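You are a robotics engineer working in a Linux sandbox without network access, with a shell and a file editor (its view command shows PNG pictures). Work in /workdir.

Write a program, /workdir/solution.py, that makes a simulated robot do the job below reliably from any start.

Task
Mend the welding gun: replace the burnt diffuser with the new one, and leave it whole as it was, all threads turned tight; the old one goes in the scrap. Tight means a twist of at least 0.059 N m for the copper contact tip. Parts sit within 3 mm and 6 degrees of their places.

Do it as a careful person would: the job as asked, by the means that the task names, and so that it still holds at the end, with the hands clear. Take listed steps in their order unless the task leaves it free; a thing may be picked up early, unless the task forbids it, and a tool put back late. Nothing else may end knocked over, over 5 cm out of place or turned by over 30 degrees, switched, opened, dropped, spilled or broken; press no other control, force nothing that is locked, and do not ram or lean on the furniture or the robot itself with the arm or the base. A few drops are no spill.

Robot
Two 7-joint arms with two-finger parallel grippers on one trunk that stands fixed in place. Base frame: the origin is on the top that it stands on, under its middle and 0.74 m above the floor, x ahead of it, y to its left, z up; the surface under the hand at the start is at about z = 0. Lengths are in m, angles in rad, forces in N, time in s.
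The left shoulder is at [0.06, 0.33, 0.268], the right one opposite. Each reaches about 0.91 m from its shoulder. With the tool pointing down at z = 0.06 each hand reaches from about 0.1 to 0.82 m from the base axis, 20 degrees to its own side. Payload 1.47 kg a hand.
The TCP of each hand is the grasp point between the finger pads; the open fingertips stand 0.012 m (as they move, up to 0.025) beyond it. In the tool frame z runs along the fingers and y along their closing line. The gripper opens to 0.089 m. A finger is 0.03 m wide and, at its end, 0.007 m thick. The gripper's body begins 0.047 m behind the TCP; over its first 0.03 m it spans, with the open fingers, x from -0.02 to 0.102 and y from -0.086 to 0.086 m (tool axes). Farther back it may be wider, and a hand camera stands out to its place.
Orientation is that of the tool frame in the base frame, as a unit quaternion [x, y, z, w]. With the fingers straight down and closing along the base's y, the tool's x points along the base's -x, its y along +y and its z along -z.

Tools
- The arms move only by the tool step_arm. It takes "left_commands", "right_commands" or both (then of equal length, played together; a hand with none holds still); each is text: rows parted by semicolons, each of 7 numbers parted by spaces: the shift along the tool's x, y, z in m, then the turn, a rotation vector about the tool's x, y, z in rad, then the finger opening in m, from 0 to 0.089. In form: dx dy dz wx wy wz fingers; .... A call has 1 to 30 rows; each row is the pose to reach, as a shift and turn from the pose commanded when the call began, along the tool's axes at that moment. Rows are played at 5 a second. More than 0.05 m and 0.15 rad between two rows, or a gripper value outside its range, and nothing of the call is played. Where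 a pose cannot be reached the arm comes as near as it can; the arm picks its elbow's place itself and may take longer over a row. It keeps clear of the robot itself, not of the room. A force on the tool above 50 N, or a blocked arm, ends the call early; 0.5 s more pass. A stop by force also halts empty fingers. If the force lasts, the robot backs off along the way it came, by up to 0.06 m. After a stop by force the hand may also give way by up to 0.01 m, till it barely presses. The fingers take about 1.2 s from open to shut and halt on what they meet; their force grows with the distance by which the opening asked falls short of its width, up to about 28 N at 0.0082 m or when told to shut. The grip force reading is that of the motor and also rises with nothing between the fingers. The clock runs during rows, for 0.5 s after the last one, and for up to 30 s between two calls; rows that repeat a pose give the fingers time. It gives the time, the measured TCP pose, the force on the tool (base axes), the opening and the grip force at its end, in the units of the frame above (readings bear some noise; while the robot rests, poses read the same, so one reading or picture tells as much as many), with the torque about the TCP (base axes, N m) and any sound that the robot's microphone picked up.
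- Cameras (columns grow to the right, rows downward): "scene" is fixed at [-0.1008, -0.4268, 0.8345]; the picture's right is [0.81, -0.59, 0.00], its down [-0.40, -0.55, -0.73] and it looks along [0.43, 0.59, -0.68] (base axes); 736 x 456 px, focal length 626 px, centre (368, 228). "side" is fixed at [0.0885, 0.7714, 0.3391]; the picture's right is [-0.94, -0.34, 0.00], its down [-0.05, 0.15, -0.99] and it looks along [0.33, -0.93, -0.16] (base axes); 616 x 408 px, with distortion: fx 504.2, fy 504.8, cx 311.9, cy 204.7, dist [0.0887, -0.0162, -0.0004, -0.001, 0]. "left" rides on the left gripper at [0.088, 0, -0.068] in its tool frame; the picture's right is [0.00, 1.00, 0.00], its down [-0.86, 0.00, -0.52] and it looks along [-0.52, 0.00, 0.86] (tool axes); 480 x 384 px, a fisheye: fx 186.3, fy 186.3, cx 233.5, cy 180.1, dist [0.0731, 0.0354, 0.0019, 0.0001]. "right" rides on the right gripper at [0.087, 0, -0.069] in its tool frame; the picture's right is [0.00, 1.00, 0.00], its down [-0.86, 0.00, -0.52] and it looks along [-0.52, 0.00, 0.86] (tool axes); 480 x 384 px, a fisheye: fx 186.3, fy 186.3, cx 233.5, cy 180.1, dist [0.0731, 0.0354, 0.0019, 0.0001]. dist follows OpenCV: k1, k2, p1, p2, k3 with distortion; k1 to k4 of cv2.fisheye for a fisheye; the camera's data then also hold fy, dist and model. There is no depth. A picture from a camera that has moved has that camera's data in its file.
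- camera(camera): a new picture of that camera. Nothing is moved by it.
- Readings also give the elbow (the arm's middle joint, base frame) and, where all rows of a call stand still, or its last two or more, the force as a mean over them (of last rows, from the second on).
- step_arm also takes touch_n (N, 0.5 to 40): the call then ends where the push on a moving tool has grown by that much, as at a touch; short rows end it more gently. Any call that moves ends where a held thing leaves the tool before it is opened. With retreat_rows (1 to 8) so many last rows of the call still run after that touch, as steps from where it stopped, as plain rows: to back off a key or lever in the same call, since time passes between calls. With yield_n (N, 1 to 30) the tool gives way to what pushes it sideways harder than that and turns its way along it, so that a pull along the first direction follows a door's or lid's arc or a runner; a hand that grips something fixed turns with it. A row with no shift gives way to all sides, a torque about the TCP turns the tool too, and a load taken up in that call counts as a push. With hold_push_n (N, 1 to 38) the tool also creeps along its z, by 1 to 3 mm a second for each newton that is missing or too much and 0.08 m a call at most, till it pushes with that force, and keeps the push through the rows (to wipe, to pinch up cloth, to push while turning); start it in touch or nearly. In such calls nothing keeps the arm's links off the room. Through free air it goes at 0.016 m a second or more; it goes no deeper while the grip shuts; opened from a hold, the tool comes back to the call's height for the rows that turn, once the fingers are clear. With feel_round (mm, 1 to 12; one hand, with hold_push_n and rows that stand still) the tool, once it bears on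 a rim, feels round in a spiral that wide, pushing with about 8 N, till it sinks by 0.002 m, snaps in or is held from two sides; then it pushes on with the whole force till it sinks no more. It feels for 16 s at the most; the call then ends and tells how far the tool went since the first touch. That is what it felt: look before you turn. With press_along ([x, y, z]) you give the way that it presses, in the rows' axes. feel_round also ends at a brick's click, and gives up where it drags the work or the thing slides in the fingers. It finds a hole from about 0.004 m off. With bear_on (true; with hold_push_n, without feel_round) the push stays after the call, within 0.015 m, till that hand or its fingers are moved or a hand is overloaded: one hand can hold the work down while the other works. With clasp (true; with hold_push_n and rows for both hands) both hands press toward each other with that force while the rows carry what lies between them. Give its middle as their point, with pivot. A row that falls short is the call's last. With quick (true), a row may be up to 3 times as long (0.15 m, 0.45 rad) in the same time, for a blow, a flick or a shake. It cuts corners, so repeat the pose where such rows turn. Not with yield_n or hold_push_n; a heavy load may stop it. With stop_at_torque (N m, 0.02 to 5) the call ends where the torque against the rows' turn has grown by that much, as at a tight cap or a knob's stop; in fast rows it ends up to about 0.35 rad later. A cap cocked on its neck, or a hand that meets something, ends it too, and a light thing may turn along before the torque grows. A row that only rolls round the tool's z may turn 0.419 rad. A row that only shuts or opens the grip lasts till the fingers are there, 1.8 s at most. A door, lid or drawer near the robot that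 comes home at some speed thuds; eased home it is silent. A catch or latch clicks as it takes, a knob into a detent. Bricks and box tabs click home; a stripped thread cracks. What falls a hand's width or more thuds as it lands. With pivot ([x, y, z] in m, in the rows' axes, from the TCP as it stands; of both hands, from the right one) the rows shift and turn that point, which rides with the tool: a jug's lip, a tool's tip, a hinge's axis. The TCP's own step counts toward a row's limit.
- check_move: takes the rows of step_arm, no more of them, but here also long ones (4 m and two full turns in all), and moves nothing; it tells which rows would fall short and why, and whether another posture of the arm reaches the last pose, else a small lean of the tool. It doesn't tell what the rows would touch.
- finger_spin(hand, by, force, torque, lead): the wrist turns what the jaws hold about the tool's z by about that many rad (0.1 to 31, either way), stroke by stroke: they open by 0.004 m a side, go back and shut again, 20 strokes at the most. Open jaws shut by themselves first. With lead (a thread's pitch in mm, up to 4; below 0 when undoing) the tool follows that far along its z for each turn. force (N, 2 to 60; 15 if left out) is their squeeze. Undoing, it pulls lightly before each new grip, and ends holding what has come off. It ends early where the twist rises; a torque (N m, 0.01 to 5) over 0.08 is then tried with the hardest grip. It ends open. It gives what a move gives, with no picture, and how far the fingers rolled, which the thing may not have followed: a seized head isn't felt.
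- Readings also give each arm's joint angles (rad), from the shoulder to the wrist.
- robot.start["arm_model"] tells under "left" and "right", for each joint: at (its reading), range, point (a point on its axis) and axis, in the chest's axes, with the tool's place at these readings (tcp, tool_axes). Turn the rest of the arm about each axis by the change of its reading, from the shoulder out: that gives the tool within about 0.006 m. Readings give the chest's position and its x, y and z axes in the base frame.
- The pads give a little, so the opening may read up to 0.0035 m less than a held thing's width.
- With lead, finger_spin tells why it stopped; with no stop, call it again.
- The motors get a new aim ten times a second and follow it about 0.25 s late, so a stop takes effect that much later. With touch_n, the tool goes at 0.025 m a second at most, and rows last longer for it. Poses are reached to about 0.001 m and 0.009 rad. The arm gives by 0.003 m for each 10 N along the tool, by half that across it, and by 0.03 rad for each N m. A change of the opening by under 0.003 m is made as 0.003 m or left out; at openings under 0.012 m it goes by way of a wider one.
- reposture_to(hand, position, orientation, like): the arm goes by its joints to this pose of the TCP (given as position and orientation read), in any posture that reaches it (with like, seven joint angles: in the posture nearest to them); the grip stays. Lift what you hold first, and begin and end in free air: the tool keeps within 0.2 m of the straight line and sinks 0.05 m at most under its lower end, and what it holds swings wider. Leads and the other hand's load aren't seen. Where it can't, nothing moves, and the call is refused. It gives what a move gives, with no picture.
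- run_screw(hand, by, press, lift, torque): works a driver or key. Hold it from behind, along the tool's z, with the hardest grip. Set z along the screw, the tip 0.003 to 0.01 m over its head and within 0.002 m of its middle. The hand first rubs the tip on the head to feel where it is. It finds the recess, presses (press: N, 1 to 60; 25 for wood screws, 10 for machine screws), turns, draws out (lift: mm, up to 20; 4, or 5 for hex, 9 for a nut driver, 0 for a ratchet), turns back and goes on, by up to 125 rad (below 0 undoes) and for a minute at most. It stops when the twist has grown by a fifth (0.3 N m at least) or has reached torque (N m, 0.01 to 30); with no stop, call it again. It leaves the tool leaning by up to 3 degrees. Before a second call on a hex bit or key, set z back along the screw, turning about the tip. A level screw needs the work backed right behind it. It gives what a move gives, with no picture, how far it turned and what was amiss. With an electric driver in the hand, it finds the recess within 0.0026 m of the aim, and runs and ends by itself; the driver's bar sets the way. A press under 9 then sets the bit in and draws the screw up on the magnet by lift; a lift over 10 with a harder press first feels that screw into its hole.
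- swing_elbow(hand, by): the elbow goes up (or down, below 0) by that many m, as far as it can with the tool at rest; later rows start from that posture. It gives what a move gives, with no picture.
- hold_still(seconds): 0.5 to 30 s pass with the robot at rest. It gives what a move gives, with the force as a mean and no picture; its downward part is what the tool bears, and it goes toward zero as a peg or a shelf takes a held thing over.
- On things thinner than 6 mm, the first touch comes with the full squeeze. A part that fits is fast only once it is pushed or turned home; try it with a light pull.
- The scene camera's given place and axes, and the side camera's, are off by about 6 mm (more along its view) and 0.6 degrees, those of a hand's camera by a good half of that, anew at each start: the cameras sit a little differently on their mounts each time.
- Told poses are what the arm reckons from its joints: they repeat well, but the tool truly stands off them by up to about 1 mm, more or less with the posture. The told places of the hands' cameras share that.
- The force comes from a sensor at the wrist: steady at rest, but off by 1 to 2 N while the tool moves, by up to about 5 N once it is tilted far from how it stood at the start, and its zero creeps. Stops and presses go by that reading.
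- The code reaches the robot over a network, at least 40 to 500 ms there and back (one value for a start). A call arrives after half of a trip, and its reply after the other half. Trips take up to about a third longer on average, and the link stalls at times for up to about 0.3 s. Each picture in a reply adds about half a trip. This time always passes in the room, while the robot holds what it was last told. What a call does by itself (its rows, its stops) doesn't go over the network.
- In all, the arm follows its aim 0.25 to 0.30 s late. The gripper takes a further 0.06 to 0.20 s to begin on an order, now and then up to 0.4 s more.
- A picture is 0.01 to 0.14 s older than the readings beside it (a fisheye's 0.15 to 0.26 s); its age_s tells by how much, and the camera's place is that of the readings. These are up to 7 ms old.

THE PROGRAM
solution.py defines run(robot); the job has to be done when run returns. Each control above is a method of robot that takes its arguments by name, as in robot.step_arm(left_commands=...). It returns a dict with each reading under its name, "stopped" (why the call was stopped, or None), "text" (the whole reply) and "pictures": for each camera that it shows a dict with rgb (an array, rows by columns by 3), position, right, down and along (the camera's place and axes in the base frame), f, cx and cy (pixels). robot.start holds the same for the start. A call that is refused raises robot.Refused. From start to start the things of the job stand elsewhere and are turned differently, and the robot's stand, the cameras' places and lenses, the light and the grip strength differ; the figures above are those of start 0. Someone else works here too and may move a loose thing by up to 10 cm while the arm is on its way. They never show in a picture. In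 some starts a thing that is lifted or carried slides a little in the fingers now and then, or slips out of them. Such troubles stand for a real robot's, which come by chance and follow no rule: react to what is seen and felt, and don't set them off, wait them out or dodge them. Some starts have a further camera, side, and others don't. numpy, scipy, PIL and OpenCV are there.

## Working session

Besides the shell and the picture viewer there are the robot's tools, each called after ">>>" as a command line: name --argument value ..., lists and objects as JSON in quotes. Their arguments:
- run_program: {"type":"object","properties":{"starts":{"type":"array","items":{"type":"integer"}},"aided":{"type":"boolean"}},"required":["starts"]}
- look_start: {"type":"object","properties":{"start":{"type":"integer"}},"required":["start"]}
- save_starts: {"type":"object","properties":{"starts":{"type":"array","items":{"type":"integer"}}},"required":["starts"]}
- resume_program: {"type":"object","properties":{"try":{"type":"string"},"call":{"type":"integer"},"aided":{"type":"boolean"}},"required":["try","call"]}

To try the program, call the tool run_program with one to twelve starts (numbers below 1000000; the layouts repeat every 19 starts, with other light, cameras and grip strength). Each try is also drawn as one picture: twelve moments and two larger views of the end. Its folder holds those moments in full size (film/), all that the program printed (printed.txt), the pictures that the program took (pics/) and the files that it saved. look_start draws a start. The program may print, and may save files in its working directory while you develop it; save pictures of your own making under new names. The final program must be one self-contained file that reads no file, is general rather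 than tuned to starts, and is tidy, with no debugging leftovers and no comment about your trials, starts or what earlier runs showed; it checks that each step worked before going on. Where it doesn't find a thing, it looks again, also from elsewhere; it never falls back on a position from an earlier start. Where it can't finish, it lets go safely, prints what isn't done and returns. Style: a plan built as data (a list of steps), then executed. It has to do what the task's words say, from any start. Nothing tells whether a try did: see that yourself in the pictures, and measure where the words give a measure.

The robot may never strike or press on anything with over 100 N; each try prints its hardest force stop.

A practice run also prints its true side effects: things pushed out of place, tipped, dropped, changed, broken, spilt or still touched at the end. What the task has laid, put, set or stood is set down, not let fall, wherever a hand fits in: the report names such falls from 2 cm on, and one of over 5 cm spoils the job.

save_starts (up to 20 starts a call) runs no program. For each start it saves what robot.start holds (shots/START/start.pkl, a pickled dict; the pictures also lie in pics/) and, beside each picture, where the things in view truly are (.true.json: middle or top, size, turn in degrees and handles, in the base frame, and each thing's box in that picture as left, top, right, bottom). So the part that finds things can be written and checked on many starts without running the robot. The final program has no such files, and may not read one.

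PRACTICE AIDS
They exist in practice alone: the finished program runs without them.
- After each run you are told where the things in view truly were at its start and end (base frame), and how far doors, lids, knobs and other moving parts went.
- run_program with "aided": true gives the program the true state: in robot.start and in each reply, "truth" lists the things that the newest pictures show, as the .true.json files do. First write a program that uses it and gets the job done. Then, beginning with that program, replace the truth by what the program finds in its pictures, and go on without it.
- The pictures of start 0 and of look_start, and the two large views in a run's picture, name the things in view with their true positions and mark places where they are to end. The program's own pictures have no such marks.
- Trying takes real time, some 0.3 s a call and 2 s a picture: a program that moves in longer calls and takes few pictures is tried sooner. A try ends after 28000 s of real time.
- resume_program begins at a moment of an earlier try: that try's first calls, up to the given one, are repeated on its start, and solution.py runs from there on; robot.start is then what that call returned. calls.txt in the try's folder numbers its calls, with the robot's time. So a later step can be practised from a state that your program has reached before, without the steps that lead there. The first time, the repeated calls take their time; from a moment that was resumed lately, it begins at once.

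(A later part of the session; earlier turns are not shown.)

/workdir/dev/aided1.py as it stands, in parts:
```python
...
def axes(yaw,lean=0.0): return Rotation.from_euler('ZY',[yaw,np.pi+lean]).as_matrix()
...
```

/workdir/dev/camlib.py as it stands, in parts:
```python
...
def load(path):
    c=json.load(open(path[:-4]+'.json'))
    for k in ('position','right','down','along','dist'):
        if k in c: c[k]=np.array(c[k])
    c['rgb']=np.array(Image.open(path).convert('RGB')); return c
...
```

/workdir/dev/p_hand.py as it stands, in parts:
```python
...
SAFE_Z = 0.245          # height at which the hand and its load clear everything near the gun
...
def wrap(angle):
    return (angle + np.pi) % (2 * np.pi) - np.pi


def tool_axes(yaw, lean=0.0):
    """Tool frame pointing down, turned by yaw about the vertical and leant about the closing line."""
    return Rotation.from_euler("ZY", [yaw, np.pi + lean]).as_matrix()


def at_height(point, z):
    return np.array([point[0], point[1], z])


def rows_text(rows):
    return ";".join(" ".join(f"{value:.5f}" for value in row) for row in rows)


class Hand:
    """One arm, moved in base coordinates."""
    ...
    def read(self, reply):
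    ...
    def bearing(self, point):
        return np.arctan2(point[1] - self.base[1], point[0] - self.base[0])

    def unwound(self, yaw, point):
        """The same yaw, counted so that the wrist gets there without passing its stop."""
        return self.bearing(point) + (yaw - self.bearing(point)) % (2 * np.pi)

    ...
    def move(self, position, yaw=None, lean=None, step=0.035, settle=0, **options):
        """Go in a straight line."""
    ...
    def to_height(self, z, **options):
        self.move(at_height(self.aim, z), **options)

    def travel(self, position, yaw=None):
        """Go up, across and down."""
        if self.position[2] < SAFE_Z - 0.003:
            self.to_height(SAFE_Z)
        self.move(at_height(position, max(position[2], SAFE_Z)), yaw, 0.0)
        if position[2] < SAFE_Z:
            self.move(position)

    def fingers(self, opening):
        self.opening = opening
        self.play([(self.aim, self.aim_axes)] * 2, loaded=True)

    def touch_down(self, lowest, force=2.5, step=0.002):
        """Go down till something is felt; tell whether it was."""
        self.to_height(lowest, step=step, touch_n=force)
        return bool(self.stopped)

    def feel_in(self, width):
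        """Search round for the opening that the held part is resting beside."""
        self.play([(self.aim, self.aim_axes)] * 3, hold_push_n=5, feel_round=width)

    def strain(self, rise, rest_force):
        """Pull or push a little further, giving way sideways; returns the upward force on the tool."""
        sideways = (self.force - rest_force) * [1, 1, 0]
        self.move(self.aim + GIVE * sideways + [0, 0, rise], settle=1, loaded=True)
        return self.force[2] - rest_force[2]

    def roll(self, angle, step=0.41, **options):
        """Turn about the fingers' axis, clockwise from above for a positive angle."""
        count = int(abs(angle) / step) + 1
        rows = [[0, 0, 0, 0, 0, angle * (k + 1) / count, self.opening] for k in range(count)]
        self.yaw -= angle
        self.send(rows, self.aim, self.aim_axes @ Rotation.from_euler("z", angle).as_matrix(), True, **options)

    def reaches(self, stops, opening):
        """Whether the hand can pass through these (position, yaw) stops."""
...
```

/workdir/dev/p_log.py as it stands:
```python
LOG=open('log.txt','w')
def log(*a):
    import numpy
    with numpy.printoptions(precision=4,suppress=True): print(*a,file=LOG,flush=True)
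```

```bash
cd /workdir && grep -v "^    left" runs/014_start4/log.txt | cut -c1-150; grep -c . runs/014_start4/log.txt; grep "snap\|crack" runs/014_start4/log.txt;  grep "torque" runs/014_start4/log.txt
```

```text
[ 0.2756 -0.0504  0.1646] [ 0.7 -2.  -2.9] 0.0144
[ 0.2756 -0.0504  0.1647] [ 1.2 -2.5 -5.7] 0.0144
[ 0.2756 -0.0504  0.1647] [ 1.8 -3.5 -7.8] 0.0147
[ 0.2756 -0.0505  0.1647] [  1.4   1.6 -10.7] 0.0147
[ 0.2756 -0.0505  0.1647] [  0.3  -1.  -13.8] 0.0147
[ 0.2756 -0.0504  0.1649] [ -0.1  -2.2 -16.2] 0.0147
[ 0.2756 -0.0504  0.1651] [  1.9  -0.8 -16. ] 0.0144
[ 0.2755 -0.0502  0.1662] [  2.3  -0.1 -15.9] 0.0147
[ 0.2755 -0.0503  0.1669] [ -1.9  -0.9 -19. ] 0.0147
[ 0.2754 -0.0503  0.1676] [ -0.3   0.7 -18.6] 0.0144
[ 0.2758 -0.0506  0.1708] [  1.1   1.7 -15.8] 0.0099
[ 0.2758 -0.0506  0.1708] [  0.9  -1.8 -19.1] 0.0099
[ 0.276  -0.0506  0.1715] [  0.5  -2.6 -19.4] 0.0099
[ 0.276  -0.0507  0.1718] [  0.7   0.6 -19.3] 0.0099
[ 0.275  -0.0502  0.1622] [-0.5  0.8  2.2] 0.0259
[ 0.275  -0.0502  0.1617] [-0.9  1.4  3.5] 0.0259
[ 0.275  -0.0503  0.1616] [-1.   1.7  4.4] 0.0259
[ 0.2748 -0.0501  0.1614] [-0.5  1.   5.1] 0.0259
[ 0.275  -0.0498  0.1608] [-0.7  1.5  6.7] 0.0259
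[ 0.275  -0.0498  0.1608] [-1.   1.8  7.5] 0.0259
[ 0.2751 -0.0498  0.1604] [-2.2  1.3  8.7] 0.0259
[ 0.2748 -0.0498  0.1601] [-0.9  1.7 10.1] 0.0259
[ 0.2749 -0.0496  0.1565] [-0.1 -1.4  5.5] 0.0259
[ 0.2749 -0.0496  0.1564] [ 0.7 -0.4  6.3] 0.0259
[ 0.2749 -0.0496  0.1562] [-0.7 -0.7  7.9] 0.0259
[ 0.2748 -0.0498  0.156 ] [-0.3  1.2  9.8] 0.0259
[ 0.2749 -0.0498  0.156 ] [-1.4  0.6 10.4] 0.0259
[ 0.2749 -0.0498  0.1558] [-1.9  1.3 12.2] 0.0259
[ 0.2748 -0.0497  0.1557] [-1.4  0.8 13.4] 0.0259
[ 0.2747 -0.0499  0.1554] [-1.9  1.6 15.6] 0.0259
[ 0.2747 -0.0499  0.1552] [-2.3  2.2 17.4] 0.0259
[ 0.2746 -0.0498  0.155 ] [-2.   1.9 18.5] 0.0259
[ 0.2746 -0.05    0.1539] [-1.8  1.5 18.2] 0.0259
[ 0.2744 -0.0499  0.1538] [-0.5  0.5 17.8] 0.0259
[ 0.2743 -0.0499  0.1536] [-0.8  0.9 19.3] 0.0259
[ 0.2743 -0.0496  0.1516] [-0.4 -0.2 18.1] 0.0259
[ 0.2743 -0.0496  0.1516] [-0.9  0.6 19.8] 0.0259
[ 0.2744 -0.0498  0.1498] [-0.3 -0.1 18.2] 0.0259
[ 0.2743 -0.0496  0.1498] [ 0.4 -0.9 19. ] 0.0259
48
    left 293.7 [ 0.2755 -0.0503  0.1646] 0.0144 None stopped in row 12 (left hand): the torque grew by the amount asked; the commanded pose is now the measured one
```

```bash
cd /workdir && cat > dev/a2.py <<'E'
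import json, time
def box(centre, size, yaw=0.0):
    grid = np.stack(np.meshgrid(*[np.linspace(-s / 2, s / 2, int(s / 0.006) + 2) for s in size]), -1).reshape(-1, 3)
    return Rotation.from_euler("z", yaw).apply(grid) + centre
def hand_shape(opening):
    shape = [box([0, 0, -0.11], [0.08, 0.125, 0.126]), box([0.088, 0, -0.075], [0.045, 0.04, 0.05])]
    for side in (-1, 1):
        shape += [box([0, side * (opening / 2 + 0.004), 0.008], [0.03, 0.008, 0.034]),
                  box([0, side * (opening / 2 + 0.02), -0.028], [0.03, 0.04, 0.04])]
    return np.vstack(shape)
class Part:
    def __init__(s,name,width,length,grip,seat): s.name,s.width,s.length,s.grip,s.seat=name,width,length,grip,seat; s.on_gun=True; s.opening=width+.016; s.foot=None; s.yaws=None
class Job:
    def __init__(s,robot):
        s.robot=robot; s.hands=[Hand(robot,'left'),Hand(robot,'right')]; s.known={t['name']:t for t in robot.start['truth']}
        s.nozzle=Part('gas nozzle',.026,.072,.052,.098); s.tip=Part('copper contact tip',.014,.04,.035,.126); s.old=Part('burnt diffuser',.019,.02,.029,.114); s.new=Part('new diffuser',.019,.02,.029,.114); s.new.on_gun=False
        s.gun=s.at('gas nozzle')*[1,1,0]; s.hand=None
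    def at(s,n): return np.array(s.known[n].get('centre',s.known[n].get('top')))
    def see(s,tag,cam=None):
        h=s.hand; r=s.robot.camera(camera=cam or h.side); T={t['name']:t for t in r['truth']}
        for k,t in T.items():
            if k in s.known and np.linalg.norm(np.array(t.get('centre',t.get('top')))-s.at(k))>0.003 and k in ('scrap','leaflet','tip rest'): print('MOVED',k,tag,s.at(k),t.get('centre',t.get('top')))
        s.known.update(T)
        with open('truths.jsonl','a') as f: f.write(json.dumps(dict(cam=cam or h.side,tag=tag,truth=r['truth'],tcp=h.position.tolist(),R=h.axes.tolist(),w=h.width))+'\n')
        return T
    def inhand(s,tag):
        h=s.hand; p=h.load; T=s.see('held '+p.name+' '+tag)
        if p.name in T:
            d=(h.axes.T@(s.at(p.name)-h.position)-[0,0,p.grip-p.length/2])*1e3; log(tag,p.name,'in hand',d.round(1),T[p.name]['tilt'],h.width)
            if np.abs(d).max()>2.2 or T[p.name]['tilt']>2: print('SLID',tag,p.name,d.round(1),T[p.name]['tilt'],h.width)
    def use(s,hand):
        for h in s.hands:
            park=np.array([.33,.42*np.sign(h.base[1]),.36])
            if h is not hand and np.linalg.norm(h.position-park)>.02: h.travel(park,h.bearing(park)+(1 if h.side=='left' else -1)*1.0)
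        s.hand=hand
    def obstacles(s,skip):
        g=s.gun
        o=[box(g+[0,-.06,.05],[.04,.12,.1]),box(g+[0,-.18,.04],[.044,.12,.08]),box([0,0,.045],[.1,.1,.09]),box([-.005,0,.1],[.16,.055,.03]),box(g+[0,0,.085],[.026,.026,.17]),
           box([.06,.33,.15],[.12,.12,.3]),box([.06,-.33,.15],[.12,.12,.3]),box(s.at('tip rest'),[.044,.09,.018])]
        t=s.known['scrap']; b=box([0,0,.0125],[.13,.1,.025]); b=b[(abs(b[:,0])>.06)|(abs(b[:,1])>.045)]
        o.append(Rotation.from_euler('z',np.radians(t['yaw'])).apply(b)+s.at('scrap')*[1,1,0])
        t=s.known['leaflet']; b=box([0,0,0],[.42,.193,0]); b[:,2]=(b[:,1]+.0965)/.193*.265
        o.append(Rotation.from_euler('z',np.radians(t['yaw'])).apply(b)+s.at('leaflet')*[1,1,0])
        for p in (s.nozzle,s.tip,s.old,s.new):
            if p is not skip and not p.on_gun and p.name in s.known: o.append(box(s.at(p.name),[p.width,p.width,p.length]))
        return cKDTree(np.vstack(o))
    def best_yaw(s,hand,point,part,yaws=None):
        tree=s.obstacles(part); hp=hand_shape(part.opening); c=[]
        for yaw in np.radians(np.arange(0,360,15)) if yaws is None else yaws:
            off=abs(wrap(yaw-hand.bearing(point)-np.pi))
            if off>2.6: continue
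            clear=min(tree.query(hp@tool_axes(yaw).T+point+[0,0,dz],distance_upper_bound=0.02)[0].min() for dz in (0,.04,.08))
            c.append((-min(clear,0.02)*100+max(off-1.8,0)*.5+abs(wrap(yaw-hand.yaw))*0.05,yaw,clear))
        for _,yaw,clear in sorted(c):
            if clear>.004 and hand.reaches([(at_height(point,SAFE_Z),yaw),(point,yaw)],part.opening): log('yaw',hand.side,point,np.degrees(yaw).round(),clear); return yaw
    def stroke_start(s,hand):
        return np.round((hand.bearing(s.gun)+np.pi/2)/(np.pi/3))*np.pi/3
    def calibrate(s):
        for h in s.hands[::-1]:
            s.use(h); h.opening=.089; y0=h.bearing(s.gun)+np.pi
            views=[(-2.1,.30),(-2.1,.21),(-.7,.21),(.7,.21),(.7,.30),(2.1,.21)]
            for dy,z in views if h.side=='left' else [(-a,b) for a,b in views]:
                p=at_height(s.gun,z); up=at_height(s.gun,max(z,h.position[2]))
                if not h.reaches([(up,y0+dy),(p,y0+dy)],.089): print('calib skip',h.side,dy,z); continue
                h.move(up,y0+dy); h.move(p,settle=1); s.see('calib')
            h.to_height(SAFE_Z)
        s.hand.travel([.2,.1,.33],s.hand.bearing([.2,.1])+1.5); s.see('survey')
    def pick(s,part):
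        for attempt in range(4):
            foot=s.at(part.name)-[0,0,part.length/2]
            if s.known[part.name]['tilt']>20: raise RuntimeError('lying')
            for h in s.hands:
                s.use(h); yaw=s.best_yaw(h,foot+[0,0,part.grip],part,part.yaws)
                if yaw is not None: break
            else: raise RuntimeError('unreachable')
            h.opening=part.opening; h.travel(foot+[0,0,part.length+.06],yaw); s.see('over '+part.name)
            if np.linalg.norm(s.at(part.name)-foot-[0,0,part.length/2])>.002: print('MOVED',part.name,'on the way',foot,s.at(part.name)); continue
            h.move(foot+[0,0,part.grip],step=.015,settle=1); s.see('around '+part.name)
            if np.linalg.norm(s.at(part.name)-foot-[0,0,part.length/2])>.002: print('MOVED',part.name,'in descent',foot,s.at(part.name)); continue
            h.load=part; h.fingers(0); h.to_height(h.aim[2]+.03,step=.012); s.inhand('lifted'); return
    def pull_nozzle(s):
        h=s.hand; p=s.nozzle; h.opening=p.opening; h.travel(at_height(s.gun,.15),s.stroke_start(h)); h.to_height(.15); f0=h.force; h.load=p; h.fingers(0); top=0
        for i in range(25):
            f=-h.strain(.0015,f0); top=max(top,f)
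            if h.position[2]>.158 and f<7: break
        print('pull',round(top,1),i,end=' '); h.move(at_height(s.gun,h.position[2]+.004),loaded=True); h.move(at_height(s.gun,.235),step=.012); p.on_gun=False; s.inhand('lifted')
    def unscrew(s):
        h=s.hand; p=s.tip; y0=s.stroke_start(h); z=.161; h.opening=.026; h.travel(at_height(s.gun,.19),y0); s.see('tip on gun')
        for k in range(14):
            h.move(at_height(s.gun,z),y0); f0=h.force; h.fingers(0); h.roll(-np.pi); z+=.0005
            if k>=6:
                h.move(at_height(s.gun,z+.003),loaded=True,settle=1)
                if h.force[2]-f0[2]>-3: break
                h.move(at_height(s.gun,z),loaded=True)
            h.fingers(.026); h.roll(np.pi)
        print('strokes',k+1,end=' '); h.load=p; p.on_gun=False; h.to_height(.19,step=.008); s.inhand('lifted')
    def lift_old(s):
        h=s.hand; p=s.old; h.opening=p.opening; h.travel(at_height(s.gun,.18),s.stroke_start(h)); s.see('old on gun'); h.to_height(.143,step=.015,settle=1); h.load=p; h.fingers(0); h.to_height(.18,step=.008); p.on_gun=False; s.inhand('lifted')
    def let_go(s):
        h=s.hand; p=h.load; h.load=None; h.fingers(p.opening); h.to_height(h.aim[2]+p.length-p.grip+.05,step=.02); s.see('stands '+p.name); log(s.known[p.name])
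    def stand(s):
        h=s.hand; p=h.load; tree=s.obstacles(p); c=[]
        for x in np.arange(.15,.42,.02):
            for y in np.arange(-.3,.3,.02):
                q=np.array([x,y,.02])
                if np.linalg.norm(q[:2]-s.at('scrap')[:2])>.06 and np.linalg.norm(q[:2]-h.base)>.22: c.append((-min(tree.query(q)[0],.075)+.05*np.linalg.norm(q-s.gun),x,y))
        for _,x,y in sorted(c):
            q=np.array([x,y,p.grip]); yaw=s.best_yaw(h,q,p)
            if yaw is not None: break
        h.travel(q+[0,0,.025],yaw); s.inhand('over spot'); h.touch_down(p.grip-.01); s.let_go()
    def rest(s):
        h=s.hand; p=h.load; c=s.at('tip rest')*[1,1,0]; a=np.radians(s.known['tip rest']['yaw']); hole=c-.024*np.array([np.cos(a),np.sin(a),0])
        yaw=s.best_yaw(h,hole+[0,0,.045],p); h.travel(c+[0,0,.07],yaw); s.inhand('over rest'); h.touch_down(.04); top=h.position[2]
        h.to_height(top+.005); h.move(hole+[0,0,top+.005]); h.touch_down(.035)
        if h.position[2]>top-.005: log('feel'); h.feel_in(3)
        log('rest',top,h.position); p.yaws=yaw+np.arange(6)*np.pi/3
        if h.position[2]>top-.005: raise RuntimeError('not in rest')
        s.let_go()
    def scrap(s):
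        h=s.hand; p=h.load; q=s.at('scrap')+[0,0,.029]; h.travel(q+[0,0,.06],s.best_yaw(h,q,p)); s.inhand('over tray'); h.move(s.at('scrap')+[0,0,.045]); h.touch_down(.025); s.let_go()
    def post(s):
        h=s.hand; h.travel(at_height(s.gun,.178),h.bearing(s.gun)+np.pi/2*(1 if h.side=='left' else -1)); s.inhand('over gun'); h.touch_down(.135)
        for w in (3,3,4):
            if h.position[2]>.153: log('feel'); h.feel_in(w)
        log('new at',h.position)
        if h.position[2]>.153: raise RuntimeError('not on post')
        s.let_go(); s.new.on_gun=True
    def thread(s):
        h=s.hand; y1=s.stroke_start(h)+np.pi; h.travel(at_height(s.gun,.185),y1); s.inhand('over gun'); h.move(s.gun+h.axes[:,1]*.0035+[0,0,.18]); h.touch_down(.16,step=.001); rim=h.position[2]
        h.to_height(rim+.002); h.move(at_height(s.gun,rim+.002)); h.touch_down(rim-.008,step=.001); z0=h.position[2]
        for w in (2,3,3):
            if h.position[2]>rim-.003: log('feel'); h.feel_in(w)
        log('tip rim',rim,z0,h.position)
        if h.position[2]>rim-.003: raise RuntimeError('not in thread')
        h.load=None; h.fingers(.026); z=.165; s.tip.on_gun=True
        for k in range(14):
            h.move(at_height(s.gun,z),y1); m0=h.twist; h.fingers(0); h.roll(np.pi,step=.2,stop_at_torque=.06); z=max(z-.0005,.161)
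            if h.stopped: break
            h.fingers(.026); h.roll(-np.pi)
        turns=(k+(y1-h.yaw)/np.pi)/2; ms=[]
        for j in range(12):
            h.roll(.02 if j<4 else .08); ms.append(round(h.twist-m0,2))
            if h.reply.get('heard'): print('HEARD',h.reply['heard'])
        print('turns',round(turns,2),ms[:4],max(ms),end=' '); h.fingers(.026); h.to_height(.2); s.see('tip tight'); log(s.known[s.tip.name])
    def refit(s):
        h=s.hand; p=h.load; h.travel(at_height(s.gun,.232),s.stroke_start(h)); s.inhand('over gun'); f0=h.force; h.touch_down(.15,4,.004); log('nozzle touch',h.position)
        if h.position[2]>.172: raise RuntimeError('nozzle high')
        h.load=None; h.fingers(p.opening); h.to_height(.215); h.fingers(0); f0=h.force; h.touch_down(.185); log('on top',h.position)
        for i in range(30):
            f=h.strain(-.0015,f0); log(h.position,h.force)
            if h.reply.get('heard') or f>38: break
        print('press',round(fp,1) if 0 else round(f,1),h.reply.get('heard'),end=' '); h.move(at_height(s.gun,.205),loaded=True); h.touch_down(.185); print('top',h.position[2]); h.to_height(SAFE_Z); s.see('done'); log(s.known[p.name])
def run(robot):
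    t0=time.time(); j=Job(robot)
    try:
        j.calibrate(); j.pull_nozzle(); j.stand(); j.unscrew(); j.rest(); j.lift_old(); j.scrap(); j.pick(j.new); j.post(); j.pick(j.tip); j.thread(); j.pick(j.nozzle); j.refit()
    except Dropped as e:
        h=j.hand; print('DROPPED',e,h.reply['t'],h.position,h.reply.get('heard')); n=h.load.name
        for i in range(2): j.see('slipped','scene'); j.see('slipped'); print(j.known[n]['centre'],j.known[n]['tilt']); robot.hold_still(seconds=2)
    log('real',time.time()-t0)
E
cat dev/p_log.py dev/p_hand.py dev/a2.py > solution.py
```

```text
(no output)
```

>>> run_program --starts '[1,5,12,8]' --aided true

```text
start 1: the program crashed; ended at 205 s after 136 calls; force stops 0; side effects: contact tip is still touched; picture: runs/015_start1/film.png
truly, at the start (base frame, m): new diffuser middle [0.086, -0.052, 0.01], turned 109.0 degrees; copper contact tip middle [0.225, 0.0, 0.146], turned -90.0 degrees; gas nozzle middle [0.225, 0.0, 0.134], turned -90.0 degrees; scrap top [0.11, 0.102, 0.004], turned -88.0 degrees; tip rest middle [0.33, -0.15, 0.009], turned -90.0 degrees; leaflet middle [0.526, -0.012, 0.133], turned -84.0 degrees
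truly, at the end (base frame, m): new diffuser middle [0.086, -0.052, 0.01], turned 109.0 degrees; copper contact tip middle [0.33, -0.126, 0.03], turned -90.0 degrees; gas nozzle middle [0.311, 0.04, 0.036], turned 135.0 degrees; burnt diffuser middle [0.225, 0.0, 0.124], turned -90.0 degrees; scrap top [0.11, 0.102, 0.004], turned -88.0 degrees; tip rest middle [0.33, -0.15, 0.009], turned -90.0 degrees; leaflet middle [0.526, -0.012, 0.133], turned -84.0 degrees; scrap tray middle [0.11, 0.102, 0.013], turned -88.0 degrees; welding wire carton middle [0.59, -0.46, 0.03], turned -94.0 degrees
pull 16.0 6 strokes 8 Traceback (most recent call last):
  File "<frozen runpy>", line 203, in _run_module_as_main
  File "<frozen runpy>", line 88, in _run_code
  File "solution.py", line 310, in run
    j.calibrate(); j.pull_nozzle(); j.stand(); j.unscrew(); j.rest(); j.lift_old(); j.scrap(); j.pick(j.new); j.post(); j.pick(j.tip); j.thread(); j.pick(j.nozzle); j.refit()
                                                            ~~~~~~^^
  File "solution.py", line 270, in rest
    log('rest',top,h.position); p.yaws=yaw+np.arange(6)*np.pi/3
                                       ~~~^~~~~~~~~~~~~~~~~~~~~
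TypeError: unsupported operand type(s) for +: 'NoneType' and 'float'

start 5: the program crashed; ended at 205 s after 136 calls; force stops 0; side effects: contact tip is still touched; picture: runs/015_start5/film.png
truly, at the start (base frame, m): new diffuser middle [0.146, -0.022, 0.01], turned -135.0 degrees; copper contact tip middle [0.175, -0.1, 0.146], turned -90.0 degrees; gas nozzle middle [0.175, -0.1, 0.134], turned -90.0 degrees; scrap top [0.263, -0.073, 0.004], turned -44.0 degrees; leaflet middle [0.52, -0.134, 0.133], turned -87.0 degrees; scrap tray middle [0.263, -0.073, 0.013], turned -44.0 degrees; welding wire carton middle [0.54, -0.56, 0.03], turned -94.0 degrees; tip rest middle [0.28, -0.25, 0.009], turned -90.0 degrees
truly, at the end (base frame, m): new diffuser middle [0.146, -0.022, 0.01], turned -135.0 degrees; copper contact tip middle [0.279, -0.226, 0.03], turned -90.0 degrees; gas nozzle middle [0.19, 0.06, 0.036], turned -45.0 degrees; burnt diffuser middle [0.175, -0.1, 0.124], turned -91.0 degrees; scrap top [0.263, -0.073, 0.004], turned -44.0 degrees; tip rest middle [0.28, -0.25, 0.009], turned -90.0 degrees; scrap tray middle [0.263, -0.073, 0.013], turned -44.0 degrees; leaflet middle [0.52, -0.134, 0.133], turned -87.0 degrees; welding wire carton middle [0.54, -0.56, 0.03], turned -94.0 degrees
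pull 16.7 6 strokes 8 Traceback (most recent call last):
  File "<frozen runpy>", line 203, in _run_module_as_main
  File "<frozen runpy>", line 88, in _run_code
  File "solution.py", line 310, in run
    j.calibrate(); j.pull_nozzle(); j.stand(); j.unscrew(); j.rest(); j.lift_old(); j.scrap(); j.pick(j.new); j.post(); j.pick(j.tip); j.thread(); j.pick(j.nozzle); j.refit()
                                                            ~~~~~~^^
  File "solution.py", line 270, in rest
    log('rest',top,h.position); p.yaws=yaw+np.arange(6)*np.pi/3
                                       ~~~^~~~~~~~~~~~~~~~~~~~~
TypeError: unsupported operand type(s) for +: 'NoneType' and 'float'

start 12: the program crashed; ended at 224 s after 137 calls; force stops 0; side effects: contact tip is still touched; picture: runs/015_start12/film.png
truly, at the start (base frame, m): new diffuser middle [0.05, 0.18, 0.01], turned -100.0 degrees; copper contact tip middle [0.225, 0.05, 0.146], turned -90.0 degrees; gas nozzle middle [0.225, 0.05, 0.134], turned -90.0 degrees; scrap top [0.312, 0.12, 0.004], turned -143.0 degrees; leaflet middle [0.554, 0.007, 0.133], turned -95.0 degrees; tip rest middle [0.33, -0.1, 0.009], turned -90.0 degrees; scrap tray middle [0.312, 0.12, 0.013], turned -143.0 degrees
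truly, at the end (base frame, m): new diffuser middle [0.05, 0.18, 0.01], turned -100.0 degrees; copper contact tip middle [0.33, -0.076, 0.03], turned -90.0 degrees; gas nozzle middle [0.151, 0.119, 0.036], turned 76.0 degrees; burnt diffuser middle [0.225, 0.051, 0.124], turned -89.0 degrees; scrap top [0.312, 0.12, 0.004], turned -143.0 degrees; tip rest middle [0.33, -0.1, 0.009], turned -90.0 degrees; scrap tray middle [0.312, 0.12, 0.013], turned -143.0 degrees; leaflet middle [0.554, 0.007, 0.133], turned -95.0 degrees; welding wire carton middle [0.59, -0.41, 0.03], turned -94.0 degrees
pull 15.9 7 strokes 8 Traceback (most recent call last):
  File "<frozen runpy>", line 203, in _run_module_as_main
  File "<frozen runpy>", line 88, in _run_code
  File "solution.py", line 310, in run
    j.calibrate(); j.pull_nozzle(); j.stand(); j.unscrew(); j.rest(); j.lift_old(); j.scrap(); j.pick(j.new); j.post(); j.pick(j.tip); j.thread(); j.pick(j.nozzle); j.refit()
                                                            ~~~~~~^^
  File "solution.py", line 270, in rest
    log('rest',top,h.position); p.yaws=yaw+np.arange(6)*np.pi/3
                                       ~~~^~~~~~~~~~~~~~~~~~~~~
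TypeError: unsupported operand type(s) for +: 'NoneType' and 'float'

start 8: the program crashed; ended at 219 s after 141 calls; force stops 0; side effects: contact tip is still touched; picture: runs/015_start8/film.png
truly, at the start (base frame, m): new diffuser middle [0.306, 0.154, 0.01], turned -134.0 degrees; copper contact tip middle [0.225, 0.0, 0.146], turned -90.0 degrees; gas nozzle middle [0.225, 0.0, 0.134], turned -90.0 degrees; scrap top [0.212, 0.108, 0.004], turned -89.0 degrees; leaflet middle [0.524, -0.104, 0.133], turned -84.0 degrees; scrap tray middle [0.212, 0.108, 0.013], turned -89.0 degrees; tip rest middle [0.33, -0.15, 0.009], turned -90.0 degrees
truly, at the end (base frame, m): new diffuser middle [0.306, 0.154, 0.01], turned -134.0 degrees; copper contact tip middle [0.33, -0.126, 0.03], turned 90.0 degrees; gas nozzle middle [0.33, -0.001, 0.036], turned -1.0 degrees; burnt diffuser middle [0.225, 0.0, 0.124], turned -90.0 degrees; scrap top [0.212, 0.108, 0.004], turned -89.0 degrees; tip rest middle [0.33, -0.15, 0.009], turned -90.0 degrees; leaflet middle [0.524, -0.104, 0.133], turned -84.0 degrees; scrap tray middle [0.212, 0.108, 0.013], turned -89.0 degrees; welding wire carton middle [0.59, -0.46, 0.03], turned -94.0 degrees
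pull 17.3 6 strokes 9 Traceback (most recent call last):
  File "<frozen runpy>", line 203, in _run_module_as_main
  File "<frozen runpy>", line 88, in _run_code
  File "solution.py", line 310, in run
    j.calibrate(); j.pull_nozzle(); j.stand(); j.unscrew(); j.rest(); j.lift_old(); j.scrap(); j.pick(j.new); j.post(); j.pick(j.tip); j.thread(); j.pick(j.nozzle); j.refit()
                                                            ~~~~~~^^
  File "solution.py", line 270, in rest
    log('rest',top,h.position); p.yaws=yaw+np.arange(6)*np.pi/3
                                       ~~~^~~~~~~~~~~~~~~~~~~~~
TypeError: unsupported operand type(s) for +: 'NoneType' and 'float'
```

```bash
cd /workdir && sed -i "s/box(s.at('tip rest'),\[.044,.09,.018\])/box(s.at('tip rest')-[0,0,.003],[.044,.09,.012])/" dev/a2.py && python3 - <<'E'
s=open('dev/a2.py').read()
s=s.replace("    log('real',time.time()-t0)","    except Exception as e:\n        import traceback; log(traceback.format_exc()); print('FAILED',repr(e))\n    log('real',time.time()-t0)")
open('dev/a2.py','w').write(s)
E
cat dev/p_log.py dev/p_hand.py dev/a2.py > solution.py
```

```text
(no output)
```

>>> run_program --starts '[1,5,12,8,9,10,11,13]' --aided true

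```text
start 1: the program ran to its end; ended at 252 s after 163 calls; force stops 0; side effects: none; picture: runs/016_start1/film.png
truly, at the start (base frame, m): new diffuser middle [0.086, -0.052, 0.01], turned 109.0 degrees; copper contact tip middle [0.225, 0.0, 0.146], turned -90.0 degrees; gas nozzle middle [0.225, 0.0, 0.134], turned -90.0 degrees; scrap top [0.11, 0.102, 0.004], turned -88.0 degrees; tip rest middle [0.33, -0.15, 0.009], turned -90.0 degrees; leaflet middle [0.526, -0.012, 0.133], turned -84.0 degrees
truly, at the end (base frame, m): new diffuser middle [0.086, -0.052, 0.01], turned 109.0 degrees; copper contact tip middle [0.331, -0.126, 0.03], turned -89.0 degrees; gas nozzle middle [0.311, 0.04, 0.036], turned 135.0 degrees; burnt diffuser middle [0.11, 0.101, 0.014], turned 120.0 degrees; scrap top [0.11, 0.102, 0.004], turned -88.0 degrees; welding wire carton middle [0.59, -0.46, 0.03], turned -94.0 degrees; tip dip tin middle [0.61, 0.4, 0.028], turned -78.0 degrees; tip rest middle [0.33, -0.15, 0.009], turned -90.0 degrees
pull 15.7 7 strokes 8 FAILED RuntimeError('unreachable')

start 5: the program ran to its end; ended at 464 s after 302 calls; force stops 0; side effects: none; picture: runs/016_start5/film.png
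truly, at the start (base frame, m): new diffuser middle [0.146, -0.022, 0.01], turned -135.0 degrees; copper contact tip middle [0.175, -0.1, 0.146], turned -90.0 degrees; gas nozzle middle [0.175, -0.1, 0.134], turned -90.0 degrees; scrap top [0.263, -0.073, 0.004], turned -44.0 degrees; leaflet middle [0.52, -0.134, 0.133], turned -87.0 degrees; scrap tray middle [0.263, -0.073, 0.013], turned -44.0 degrees; welding wire carton middle [0.54, -0.56, 0.03], turned -94.0 degrees; tip rest middle [0.28, -0.25, 0.009], turned -90.0 degrees
truly, at the end (base frame, m): new diffuser middle [0.175, -0.1, 0.124], turned 89.0 degrees; copper contact tip middle [0.175, -0.1, 0.146], turned -78.0 degrees; gas nozzle middle [0.175, -0.1, 0.134], turned -91.0 degrees; burnt diffuser middle [0.263, -0.073, 0.014], turned 104.0 degrees; scrap top [0.263, -0.073, 0.004], turned -44.0 degrees; scrap tray middle [0.263, -0.073, 0.013], turned -44.0 degrees; tip rest middle [0.28, -0.25, 0.009], turned -90.0 degrees; leaflet middle [0.52, -0.134, 0.133], turned -87.0 degrees; welding wire carton middle [0.54, -0.56, 0.03], turned -94.0 degrees
pull 16.8 6 strokes 8 turns 4.31 [0.3, 0.29, 0.38, 0.34] 0.38 press 38.4 snap top 0.1946

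start 12: the program ran to its end; ended at 275 s after 193 calls; force stops 0; side effects: none; picture: runs/016_start12/film.png
truly, at the start (base frame, m): new diffuser middle [0.05, 0.18, 0.01], turned -100.0 degrees; copper contact tip middle [0.225, 0.05, 0.146], turned -90.0 degrees; gas nozzle middle [0.225, 0.05, 0.134], turned -90.0 degrees; scrap top [0.312, 0.12, 0.004], turned -143.0 degrees; leaflet middle [0.554, 0.007, 0.133], turned -95.0 degrees; tip rest middle [0.33, -0.1, 0.009], turned -90.0 degrees; scrap tray middle [0.312, 0.12, 0.013], turned -143.0 degrees
truly, at the end (base frame, m): new diffuser middle [0.05, 0.18, 0.01], turned -100.0 degrees; copper contact tip middle [0.33, -0.076, 0.03], turned -105.0 degrees; gas nozzle middle [0.15, 0.119, 0.036], turned 76.0 degrees; burnt diffuser middle [0.313, 0.12, 0.014], turned -44.0 degrees; scrap top [0.312, 0.12, 0.004], turned -143.0 degrees; welding wire carton middle [0.59, -0.41, 0.03], turned -94.0 degrees; tip dip tin middle [0.61, 0.45, 0.028], turned -78.0 degrees
pull 16.3 6 strokes 8 FAILED RuntimeError('unreachable')

start 8: the program ran to its end; ended at 475 s after 293 calls; force stops 0; side effects: none; picture: runs/016_start8/film.png
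truly, at the start (base frame, m): new diffuser middle [0.306, 0.154, 0.01], turned -134.0 degrees; copper contact tip middle [0.225, 0.0, 0.146], turned -90.0 degrees; gas nozzle middle [0.225, 0.0, 0.134], turned -90.0 degrees; scrap top [0.212, 0.108, 0.004], turned -89.0 degrees; leaflet middle [0.524, -0.104, 0.133], turned -84.0 degrees; scrap tray middle [0.212, 0.108, 0.013], turned -89.0 degrees; tip rest middle [0.33, -0.15, 0.009], turned -90.0 degrees
truly, at the end (base frame, m): new diffuser middle [0.225, 0.0, 0.124], turned 72.0 degrees; copper contact tip middle [0.225, 0.0, 0.146], turned -78.0 degrees; gas nozzle middle [0.225, 0.0, 0.134], turned -90.0 degrees; burnt diffuser middle [0.213, 0.107, 0.014], turned -61.0 degrees; scrap top [0.212, 0.108, 0.004], turned -89.0 degrees; scrap tray middle [0.212, 0.108, 0.013], turned -89.0 degrees; tip rest middle [0.33, -0.15, 0.009], turned -90.0 degrees; leaflet middle [0.524, -0.104, 0.133], turned -84.0 degrees; welding wire carton middle [0.59, -0.46, 0.03], turned -94.0 degrees
pull 17.4 6 strokes 8 turns 4.31 [0.25, 0.25, 0.37, 0.32] 0.37 press 17.4 snap top 0.1942

start 9: the program ran to its end; ended at 310 s after 194 calls; force stops 0; side effects: none; picture: runs/016_start9/film.png
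truly, at the start (base frame, m): new diffuser middle [0.164, 0.067, 0.01], turned -38.0 degrees; copper contact tip middle [0.225, 0.0, 0.146], turned -90.0 degrees; gas nozzle middle [0.225, 0.0, 0.134], turned -90.0 degrees; scrap top [0.235, 0.25, 0.004], turned -90.0 degrees; leaflet middle [0.548, -0.075, 0.133], turned -78.0 degrees; tip rest middle [0.33, -0.15, 0.009], turned -90.0 degrees; scrap tray middle [0.235, 0.25, 0.013], turned -90.0 degrees
truly, at the end (base frame, m): new diffuser middle [0.225, 0.0, 0.124], turned -175.0 degrees; copper contact tip middle [0.329, -0.127, 0.03], turned -90.0 degrees; gas nozzle middle [0.31, 0.04, 0.036], turned 130.0 degrees; burnt diffuser middle [0.235, 0.249, 0.014], turned 120.0 degrees; scrap top [0.235, 0.25, 0.004], turned -90.0 degrees; tip rest middle [0.33, -0.15, 0.009], turned -90.0 degrees; leaflet middle [0.548, -0.075, 0.133], turned -78.0 degrees; scrap tray middle [0.235, 0.25, 0.013], turned -90.0 degrees; welding wire carton middle [0.59, -0.46, 0.03], turned -94.0 degrees
pull 13.4 6 strokes 8 MOVED new diffuser on the way [0.164 0.067 0.   ] [0.216 0.092 0.01 ]
MOVED new diffuser on the way [0.216 0.092 0.   ] [0.252 0.109 0.01 ]
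FAILED Trouble('the left hand did not get where it was sent')

start 10: the program ran to its end; ended at 262 s after 173 calls; force stops 0; side effects: none; picture: runs/016_start10/film.png
truly, at the start (base frame, m): new diffuser middle [0.147, -0.032, 0.01], turned -146.0 degrees; copper contact tip middle [0.275, 0.0, 0.146], turned -90.0 degrees; gas nozzle middle [0.275, 0.0, 0.134], turned -90.0 degrees; scrap top [0.207, 0.131, 0.004], turned 69.0 degrees; leaflet middle [0.573, -0.094, 0.133], turned -74.0 degrees; scrap tray middle [0.207, 0.131, 0.013], turned 69.0 degrees; tip rest middle [0.38, -0.15, 0.009], turned -90.0 degrees
truly, at the end (base frame, m): new diffuser middle [0.092, -0.065, 0.01], turned -148.0 degrees; copper contact tip middle [0.38, -0.126, 0.03], turned 75.0 degrees; gas nozzle middle [0.369, 0.0, 0.036], turned 17.0 degrees; burnt diffuser middle [0.207, 0.13, 0.014], turned -15.0 degrees; scrap top [0.207, 0.131, 0.004], turned 69.0 degrees; tip rest middle [0.38, -0.15, 0.009], turned -90.0 degrees
pull 18.4 8 strokes 9 MOVED new diffuser on the way [ 0.147 -0.032  0.   ] [ 0.092 -0.065  0.01 ]
FAILED RuntimeError('unreachable')

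start 11: the program ran to its end; ended at 416 s after 283 calls; force stops 0; side effects: gas nozzle is still touched; picture: runs/016_start11/film.png
truly, at the start (base frame, m): new diffuser middle [0.202, -0.024, 0.01], turned 72.0 degrees; copper contact tip middle [0.275, -0.05, 0.146], turned -90.0 degrees; gas nozzle middle [0.275, -0.05, 0.134], turned -90.0 degrees; scrap top [0.285, 0.2, 0.004], turned -90.0 degrees; scrap tray middle [0.285, 0.2, 0.013], turned -90.0 degrees; leaflet middle [0.594, -0.113, 0.133], turned -99.0 degrees; tip rest middle [0.38, -0.2, 0.009], turned -90.0 degrees
truly, at the end (base frame, m): new diffuser middle [0.275, -0.05, 0.124], turned 102.0 degrees; copper contact tip middle [0.275, -0.05, 0.146], turned 102.0 degrees; gas nozzle middle [0.273, -0.051, 0.17], turned -91.0 degrees; burnt diffuser middle [0.285, 0.199, 0.014], turned 119.0 degrees; scrap top [0.285, 0.2, 0.004], turned -90.0 degrees; tip rest middle [0.38, -0.2, 0.009], turned -90.0 degrees; scrap tray middle [0.285, 0.2, 0.013], turned -90.0 degrees; leaflet middle [0.594, -0.113, 0.133], turned -99.0 degrees
pull 17.2 6 strokes 9 turns 4.31 [0.32, 0.3, 0.3, 0.3] 0.32 FAILED RuntimeError('nozzle high')

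start 13: the program ran to its end; ended at 211 s after 132 calls; force stops 0; side effects: contact tip is still touched; picture: runs/016_start13/film.png
truly, at the start (base frame, m): new diffuser middle [0.222, -0.118, 0.01], turned -120.0 degrees; copper contact tip middle [0.275, -0.15, 0.146], turned -90.0 degrees; gas nozzle middle [0.275, -0.15, 0.134], turned -90.0 degrees; scrap top [0.337, -0.033, 0.004], turned -155.0 degrees; leaflet middle [0.544, -0.139, 0.133], turned -89.0 degrees; scrap tray middle [0.337, -0.033, 0.013], turned -155.0 degrees; tip rest middle [0.38, -0.3, 0.009], turned -90.0 degrees
truly, at the end (base frame, m): new diffuser middle [0.222, -0.118, 0.01], turned -120.0 degrees; copper contact tip middle [0.369, -0.282, 0.226], turned -90.0 degrees; gas nozzle middle [0.37, -0.161, 0.036], turned 71.0 degrees; burnt diffuser middle [0.275, -0.15, 0.124], turned -90.0 degrees; scrap top [0.337, -0.033, 0.004], turned -155.0 degrees; tip rest middle [0.38, -0.3, 0.009], turned -90.0 degrees; leaflet middle [0.544, -0.139, 0.133], turned -89.0 degrees; scrap tray middle [0.337, -0.033, 0.013], turned -155.0 degrees
pull 17.6 7 strokes 8 FAILED Trouble('the left hand did not get where it was sent')
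```

```bash
cd /workdir; for s in 9 13; do echo == $s; grep -v "^    left\|^  File\|^    " runs/016_start$s/log.txt | tail -16 | cut -c1-420; done; for s in 1 12 10 11; do echo == $s; grep "^yaw\|nozzle in hand\|touch" runs/016_start$s/log.txt | cut -c1-200; done
```

```text
== 9
left_orientation: [-0.501, 0.865, -0.001, 0.0]
left_force: [0.6, 0.3, 0.6]
left_moment: [-0.07, 0.07, 0.0]
left_grip_width: 0.0296
left_grasp_force: 0.1
left_joint angles: [3.061, -1.122, -1.564, 1.836, -1.138, 1.463, -0.358]
left_elbow: [0.3271, 0.299, 0.3949]
left hand out of reach, approached as far as the arm can: row 4 (row 4: joint 1 at its end (1 is at the shoulder); short by 0.034 m and 0.0 rad)
right_position: [0.3297, -0.4197, 0.3605]
right_orientation: [0.614, 0.789, -0.002, 0.002]
right_force: [-0.1, -0.3, -0.4]
right_moment: [0.03, [3.061, -1.122, -1.564, 1.836, -1.138, 1.463, -0.358]
Traceback (most recent call last):
<run_path>.Trouble: the left hand did not get where it was sent

real 248.6098599433899
== 13
left_force: [-0.1, 0.5, -0.1]
left_moment: [-0.07, -0.03, 0.0]
left_grip_width: 0.0139
left_grasp_force: 27.7
left_joint angles: [1.19, 1.107, -0.578, 0.318, 0.522, 1.758, 1.019]
left_elbow: [0.1908, 0.0791, 0.3601]
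left hand out of reach, approached as far as the arm can: row 6 (row 6: the arm is stretched; short by 0.021 m and 0.0 rad)
right_position: [0.3299, -0.4195, 0.3597]
right_orientation: [0.615, 0.789, -0.001, -0.001]
right_force: [-0.1, 0.3, -0.1]
right_moment: [-0.03, -0.02, 0.02]
right_g [1.19, 1.107, -0.578, 0.318, 0.522, 1.758, 1.019]
Traceback (most recent call last):
<run_path>.Trouble: the left hand did not get where it was sent

real 159.67166304588318
== 1
lifted gas nozzle in hand [-0.  -0.3  0.1] 1 0.0259
yaw left [0.31  0.04  0.052] 225.0 inf
over spot gas nozzle in hand [-0.1 -0.5  0.7] 1 0.0259
yaw left [ 0.33  -0.126  0.045] 180.0 0.00800878423982067
yaw left [0.11  0.102 0.033] 210.0 0.017566633538150512
== 12
lifted gas nozzle in hand [-0.2 -0.3 -0.3] 1 0.026
yaw left [0.15  0.12  0.052] 225.0 inf
over spot gas nozzle in hand [ 0.6  0.2 -0.2] 1 0.026
yaw left [ 0.33  -0.076  0.045] 225.0 0.008002840477289924
yaw left [0.312 0.12  0.033] 105.0 0.017153367239457464
== 10
lifted gas nozzle in hand [-0.2 -0.1 -0.4] 2 0.026
yaw left [0.37  0.    0.052] 165.0 inf
over spot gas nozzle in hand [-0.1  0.4  0.4] 1 0.026
yaw left [ 0.38  -0.126  0.045] 225.0 0.008002840477289924
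yaw left [0.207 0.131 0.033] 135.0 0.017242932277931368
yaw left [ 0.147 -0.032  0.029] 135.0 0.014386625553508442
== 11
lifted gas nozzle in hand [-1.  -1.2  0.4] 1 0.026
yaw left [0.27  0.04  0.052] 255.0 inf
over spot gas nozzle in hand [-1.7 -0.2  0.6] 1 0.026
yaw left [ 0.38  -0.176  0.045] 180.0 0.00800878423982067
yaw left [0.285 0.2   0.033] 210.0 0.017789178684726282
yaw left [ 0.202 -0.024  0.029] 0.0 0.013032221615134277
yaw left [ 0.379 -0.177  0.045] 420.0 0.008041296703294376
yaw left [0.27  0.038 0.052] 255.0 inf
lifted gas nozzle in hand [ 1.2  0.4 -0.4] 1 0.026
over gun gas nozzle in hand [ 1.2 -1.  -0.4] 1 0.026
nozzle touch [ 0.2749 -0.0504  0.1857]
```

```bash
cd /workdir && python3 - <<'E'
import pickle,numpy as np
s=pickle.load(open('shots/0/start.pkl','rb'))
m=s['arm_model']
for side in ('left','right'):
    a=m[side]; print(side, {k:v for k,v in a.items() if k!='joints'})
    for j in a['joints']: print(j)
for i in (1,5,9,12):
    s=pickle.load(open(f'shots/{i}/start.pkl','rb')); print(i,s['left_position'],s['left_joint angles'],s['right_position'],s['right_joint angles'],s['chest position'])
print([k for k in s])
E
cat runs/016_start9/log.txt | grep "^yaw"
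```

```text
left {'at': [0.9999, -0.44139, -0.33999, 1.84534, -0.14521, 1.71444, -2.47174], 'range': [[-3.05433, 3.05433], [-2.02458, 2.05949], [-3.05433, 3.05433], [-0.05236, 3.15905], [-3.05433, 3.05433], [-1.65806, 3.10669], [-3.05433, 3.05433]], 'point': [[0.06, 0.33, 0.0], [0.06, 0.33, 0.0], [-0.0076, 0.4353, 0.265], [0.0313, 0.4071, 0.2861], [0.2954, 0.2122, 0.4108], [0.2954, 0.2122, 0.4108], [0.355, 0.1652, 0.3138]], 'axis': [[0.0, 0.0, -1.0], [0.8414, 0.5404, 0.0], [0.2308, -0.3594, -0.9042], [0.6303, 0.7632, -0.1424], [-0.7761, 0.6143, -0.1425], [0.6206, 0.7841, 0.0007], [0.0, -0.0009, 1.0]], 'slides': [False, False, False, False, False, False, False], 'tcp': [0.355, 0.1653, 0.164], 'tool_axes': [[-1.0, -0.0004, 0.0], [-0.0004, 1.0, 0.0009], [0.0, 0.0009, -1.0]]}
yaw left [0.31  0.04  0.052] 225.0 inf
yaw left [ 0.33  -0.126  0.045] 180.0 0.00800878423982067
yaw left [0.235 0.25  0.033] 210.0 0.017789178684726282
yaw left [0.164 0.067 0.029] 330.0 inf
yaw left [0.216 0.092 0.029] 255.0 inf
yaw left [0.252 0.109 0.029] 165.0 0.017218376245395055
yaw left [ 0.329 -0.127  0.045] 420.0 0.008041296703294374Traceback (most recent call last):
  File "<stdin>", line 6, in <module>
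KeyError: 'joints'
```

```bash
cd /workdir && cat > dev/e12.py <<'E'
def run(robot):
    L=Hand(robot,'left'); R=Hand(robot,'right')
    def J(t): print(t,L.position.round(3),round(np.degrees(L.yaw-L.bearing(L.position))),np.round(L.reply['left_joint angles'],2),L.reply['left_elbow'][2],L.reply['t'])
    R.travel([.33,-.42,.36],-1.3)
    for p,y in (([.225,0,.25],60),([.235,.25,.25],210),([.164,.067,.25],330),([.216,.092,.25],255),([.252,.109,.25],165),([.225,0,.25],27)):
        L.move(np.array(p),np.radians(y)); J('mv')
    r=robot.swing_elbow(hand='left',by=.3); L.read(r); J('swing'); print(r['text'][-300:])
    def repo(p,y):
        y=L.unwound(np.radians(y),p); b=L.bearing(p)
        r=robot.reposture_to(hand='left',position=list(p),orientation=Rotation.from_matrix(tool_axes(y)).as_quat().tolist(),like=[-b,-.3,0,2.2,0,1.2,y-b-np.pi]); L.read(r); L.aim,L.aim_axes,L.yaw=np.array(p),tool_axes(y),y; J('repo')
    repo([.225,0,.3],27); repo([.235,.25,.25],210); repo([.33,-.15,.25],120); repo([.086,-.052,.25],120)
    for y in range(0,360,30):
        rows=[[*(L.aim_axes.T@(np.array([.086,-.052,z])-L.aim)),0,0,L.yaw-L.unwound(np.radians(y),L.aim),.035] for z in (.25,.029)]
        t=robot.check_move(left_commands=rows_text(rows))['text']; log(y,t)
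E
cat dev/p_log.py dev/p_hand.py dev/e12.py > solution.py
```

```text
(no output)
```

>>> run_program --starts '[9]' --aided true

```text
start 9: the program ran to its end; ended at 51 s after 27 calls; force stops 0; side effects: none; picture: runs/017_start9/film.png
truly, at the start (base frame, m): new diffuser middle [0.164, 0.067, 0.01], turned -38.0 degrees; copper contact tip middle [0.225, 0.0, 0.146], turned -90.0 degrees; gas nozzle middle [0.225, 0.0, 0.134], turned -90.0 degrees; scrap top [0.235, 0.25, 0.004], turned -90.0 degrees; leaflet middle [0.548, -0.075, 0.133], turned -78.0 degrees; tip rest middle [0.33, -0.15, 0.009], turned -90.0 degrees; scrap tray middle [0.235, 0.25, 0.013], turned -90.0 degrees
truly, at the end (base frame, m): new diffuser middle [0.164, 0.067, 0.01], turned -38.0 degrees; copper contact tip middle [0.225, 0.0, 0.146], turned -90.0 degrees; gas nozzle middle [0.225, 0.0, 0.134], turned -90.0 degrees; scrap top [0.235, 0.25, 0.004], turned -90.0 degrees; tip rest middle [0.33, -0.15, 0.009], turned -90.0 degrees; scrap tray middle [0.235, 0.25, 0.013], turned -90.0 degrees; welding wire carton middle [0.59, -0.46, 0.03], turned -94.0 degrees
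mv [ 0.225 -0.     0.25 ] 124 [ 1.26 -0.36 -0.14  2.33 -0.05  1.16 -0.94] 0.5609 5.9
mv [0.235 0.25  0.25 ] 234 [ 0.42 -1.08  0.01  2.74  0.01  1.47  0.95] 0.453 11.6
mv [0.165 0.066 0.25 ] 38 [ 1.91 -0.81 -0.56  2.54 -0.4   1.35 -2.07] 0.5031 19.7
mv [0.216 0.092 0.25 ] 312 [ 0.63 -0.7   0.29  2.56  0.19  1.27  2.11] 0.5239 29.1
mv [0.252 0.109 0.25 ] 214 [ 0.96 -0.64 -0.09  2.54 -0.06  1.24  0.65] 0.5341 32.4
mv [ 0.224 -0.     0.25 ] 91 [ 1.54 -0.38 -0.38  2.33 -0.15  1.18 -1.43] 0.5582 37.0
swing [0.224 0.    0.25 ] 91 [ 1.54 -0.38 -0.38  2.33 -0.15  1.18 -1.43] 0.5582 38.1
right_moment: [-0.01, -0.02, 0.0]
right_grip_width: 0.0888
right_grasp_force: 0.0
right_joint angles: [0.393, -0.754, -0.443, 2.215, -0.298, 1.628, -1.799]
right_elbow: [-0.0851, -0.4141, 0.5139]
chest position: [-0.0001, 0.0001, 0.268]
chest axes: [[1.0, 0.0, 0.0], [0.0, 1.0, 0.0], [0.0, 0.0, 1.0]]
repo [ 0.225 -0.     0.3  ] 90 [ 1.09 -0.37  0.01  2.21  0.    1.31 -1.56] 0.5599 39.6
repo [0.235 0.25  0.25 ] 235 [ 0.4  -1.08  0.01  2.75  0.01  1.47  0.93] 0.4531 43.3
repo [ 0.33  -0.151  0.25 ] 181 [ 1.04  0.26  0.02  1.65 -0.01  1.23  0.02] 0.5369 45.8
repo [ 0.087 -0.052  0.25 ] 206 [ 1.45 -0.31  0.04  2.29  0.02  1.16  0.44] 0.5631 48.2
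```

```bash
cd /workdir && cut -c1-330 runs/017_start9/log.txt
```

```text
0 every row is in reach
30 left hand would fall short: row 2 (row 2: the arm would meet the robot's body; short by 0.033 m and 0.0 rad; no clear posture reaches the last pose from here)
60 left hand would fall short: row 2 (row 2: the arm would meet the robot's body; short by 0.033 m and 0.0 rad; no clear posture reaches the last pose from here)
90 left hand would fall short: row 2 (row 2: the arm would meet the robot's body; short by 0.033 m and 0.0 rad; no clear posture reaches the last pose from here)
120 every row is in reach
150 every row is in reach
180 every row is in reach
210 left hand would fall short: row 2 (row 2: the arm would meet the robot's body; short by 0.033 m and 0.0 rad; no clear posture reaches the last pose from here)
240 left hand would fall short: row 2 (row 2: the arm would meet the robot's body; short by 0.033 m and 0.0 rad; no clear posture reaches the last pose from here)
270 left hand would fall short: row 2 (row 2: the arm would meet the robot's body; short by 0.033 m and 0.0 rad; no clear posture reaches the last pose from here)
300 every row is in reach
330 left hand would fall short: row 2 (row 2: the arm would meet the robot's body; short by 0.104 m and 0.0 rad; no clear posture reaches the last pose from here; it does with the tool turned by [-0.07, 0.244, 0.0] rad about the base axes)
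```

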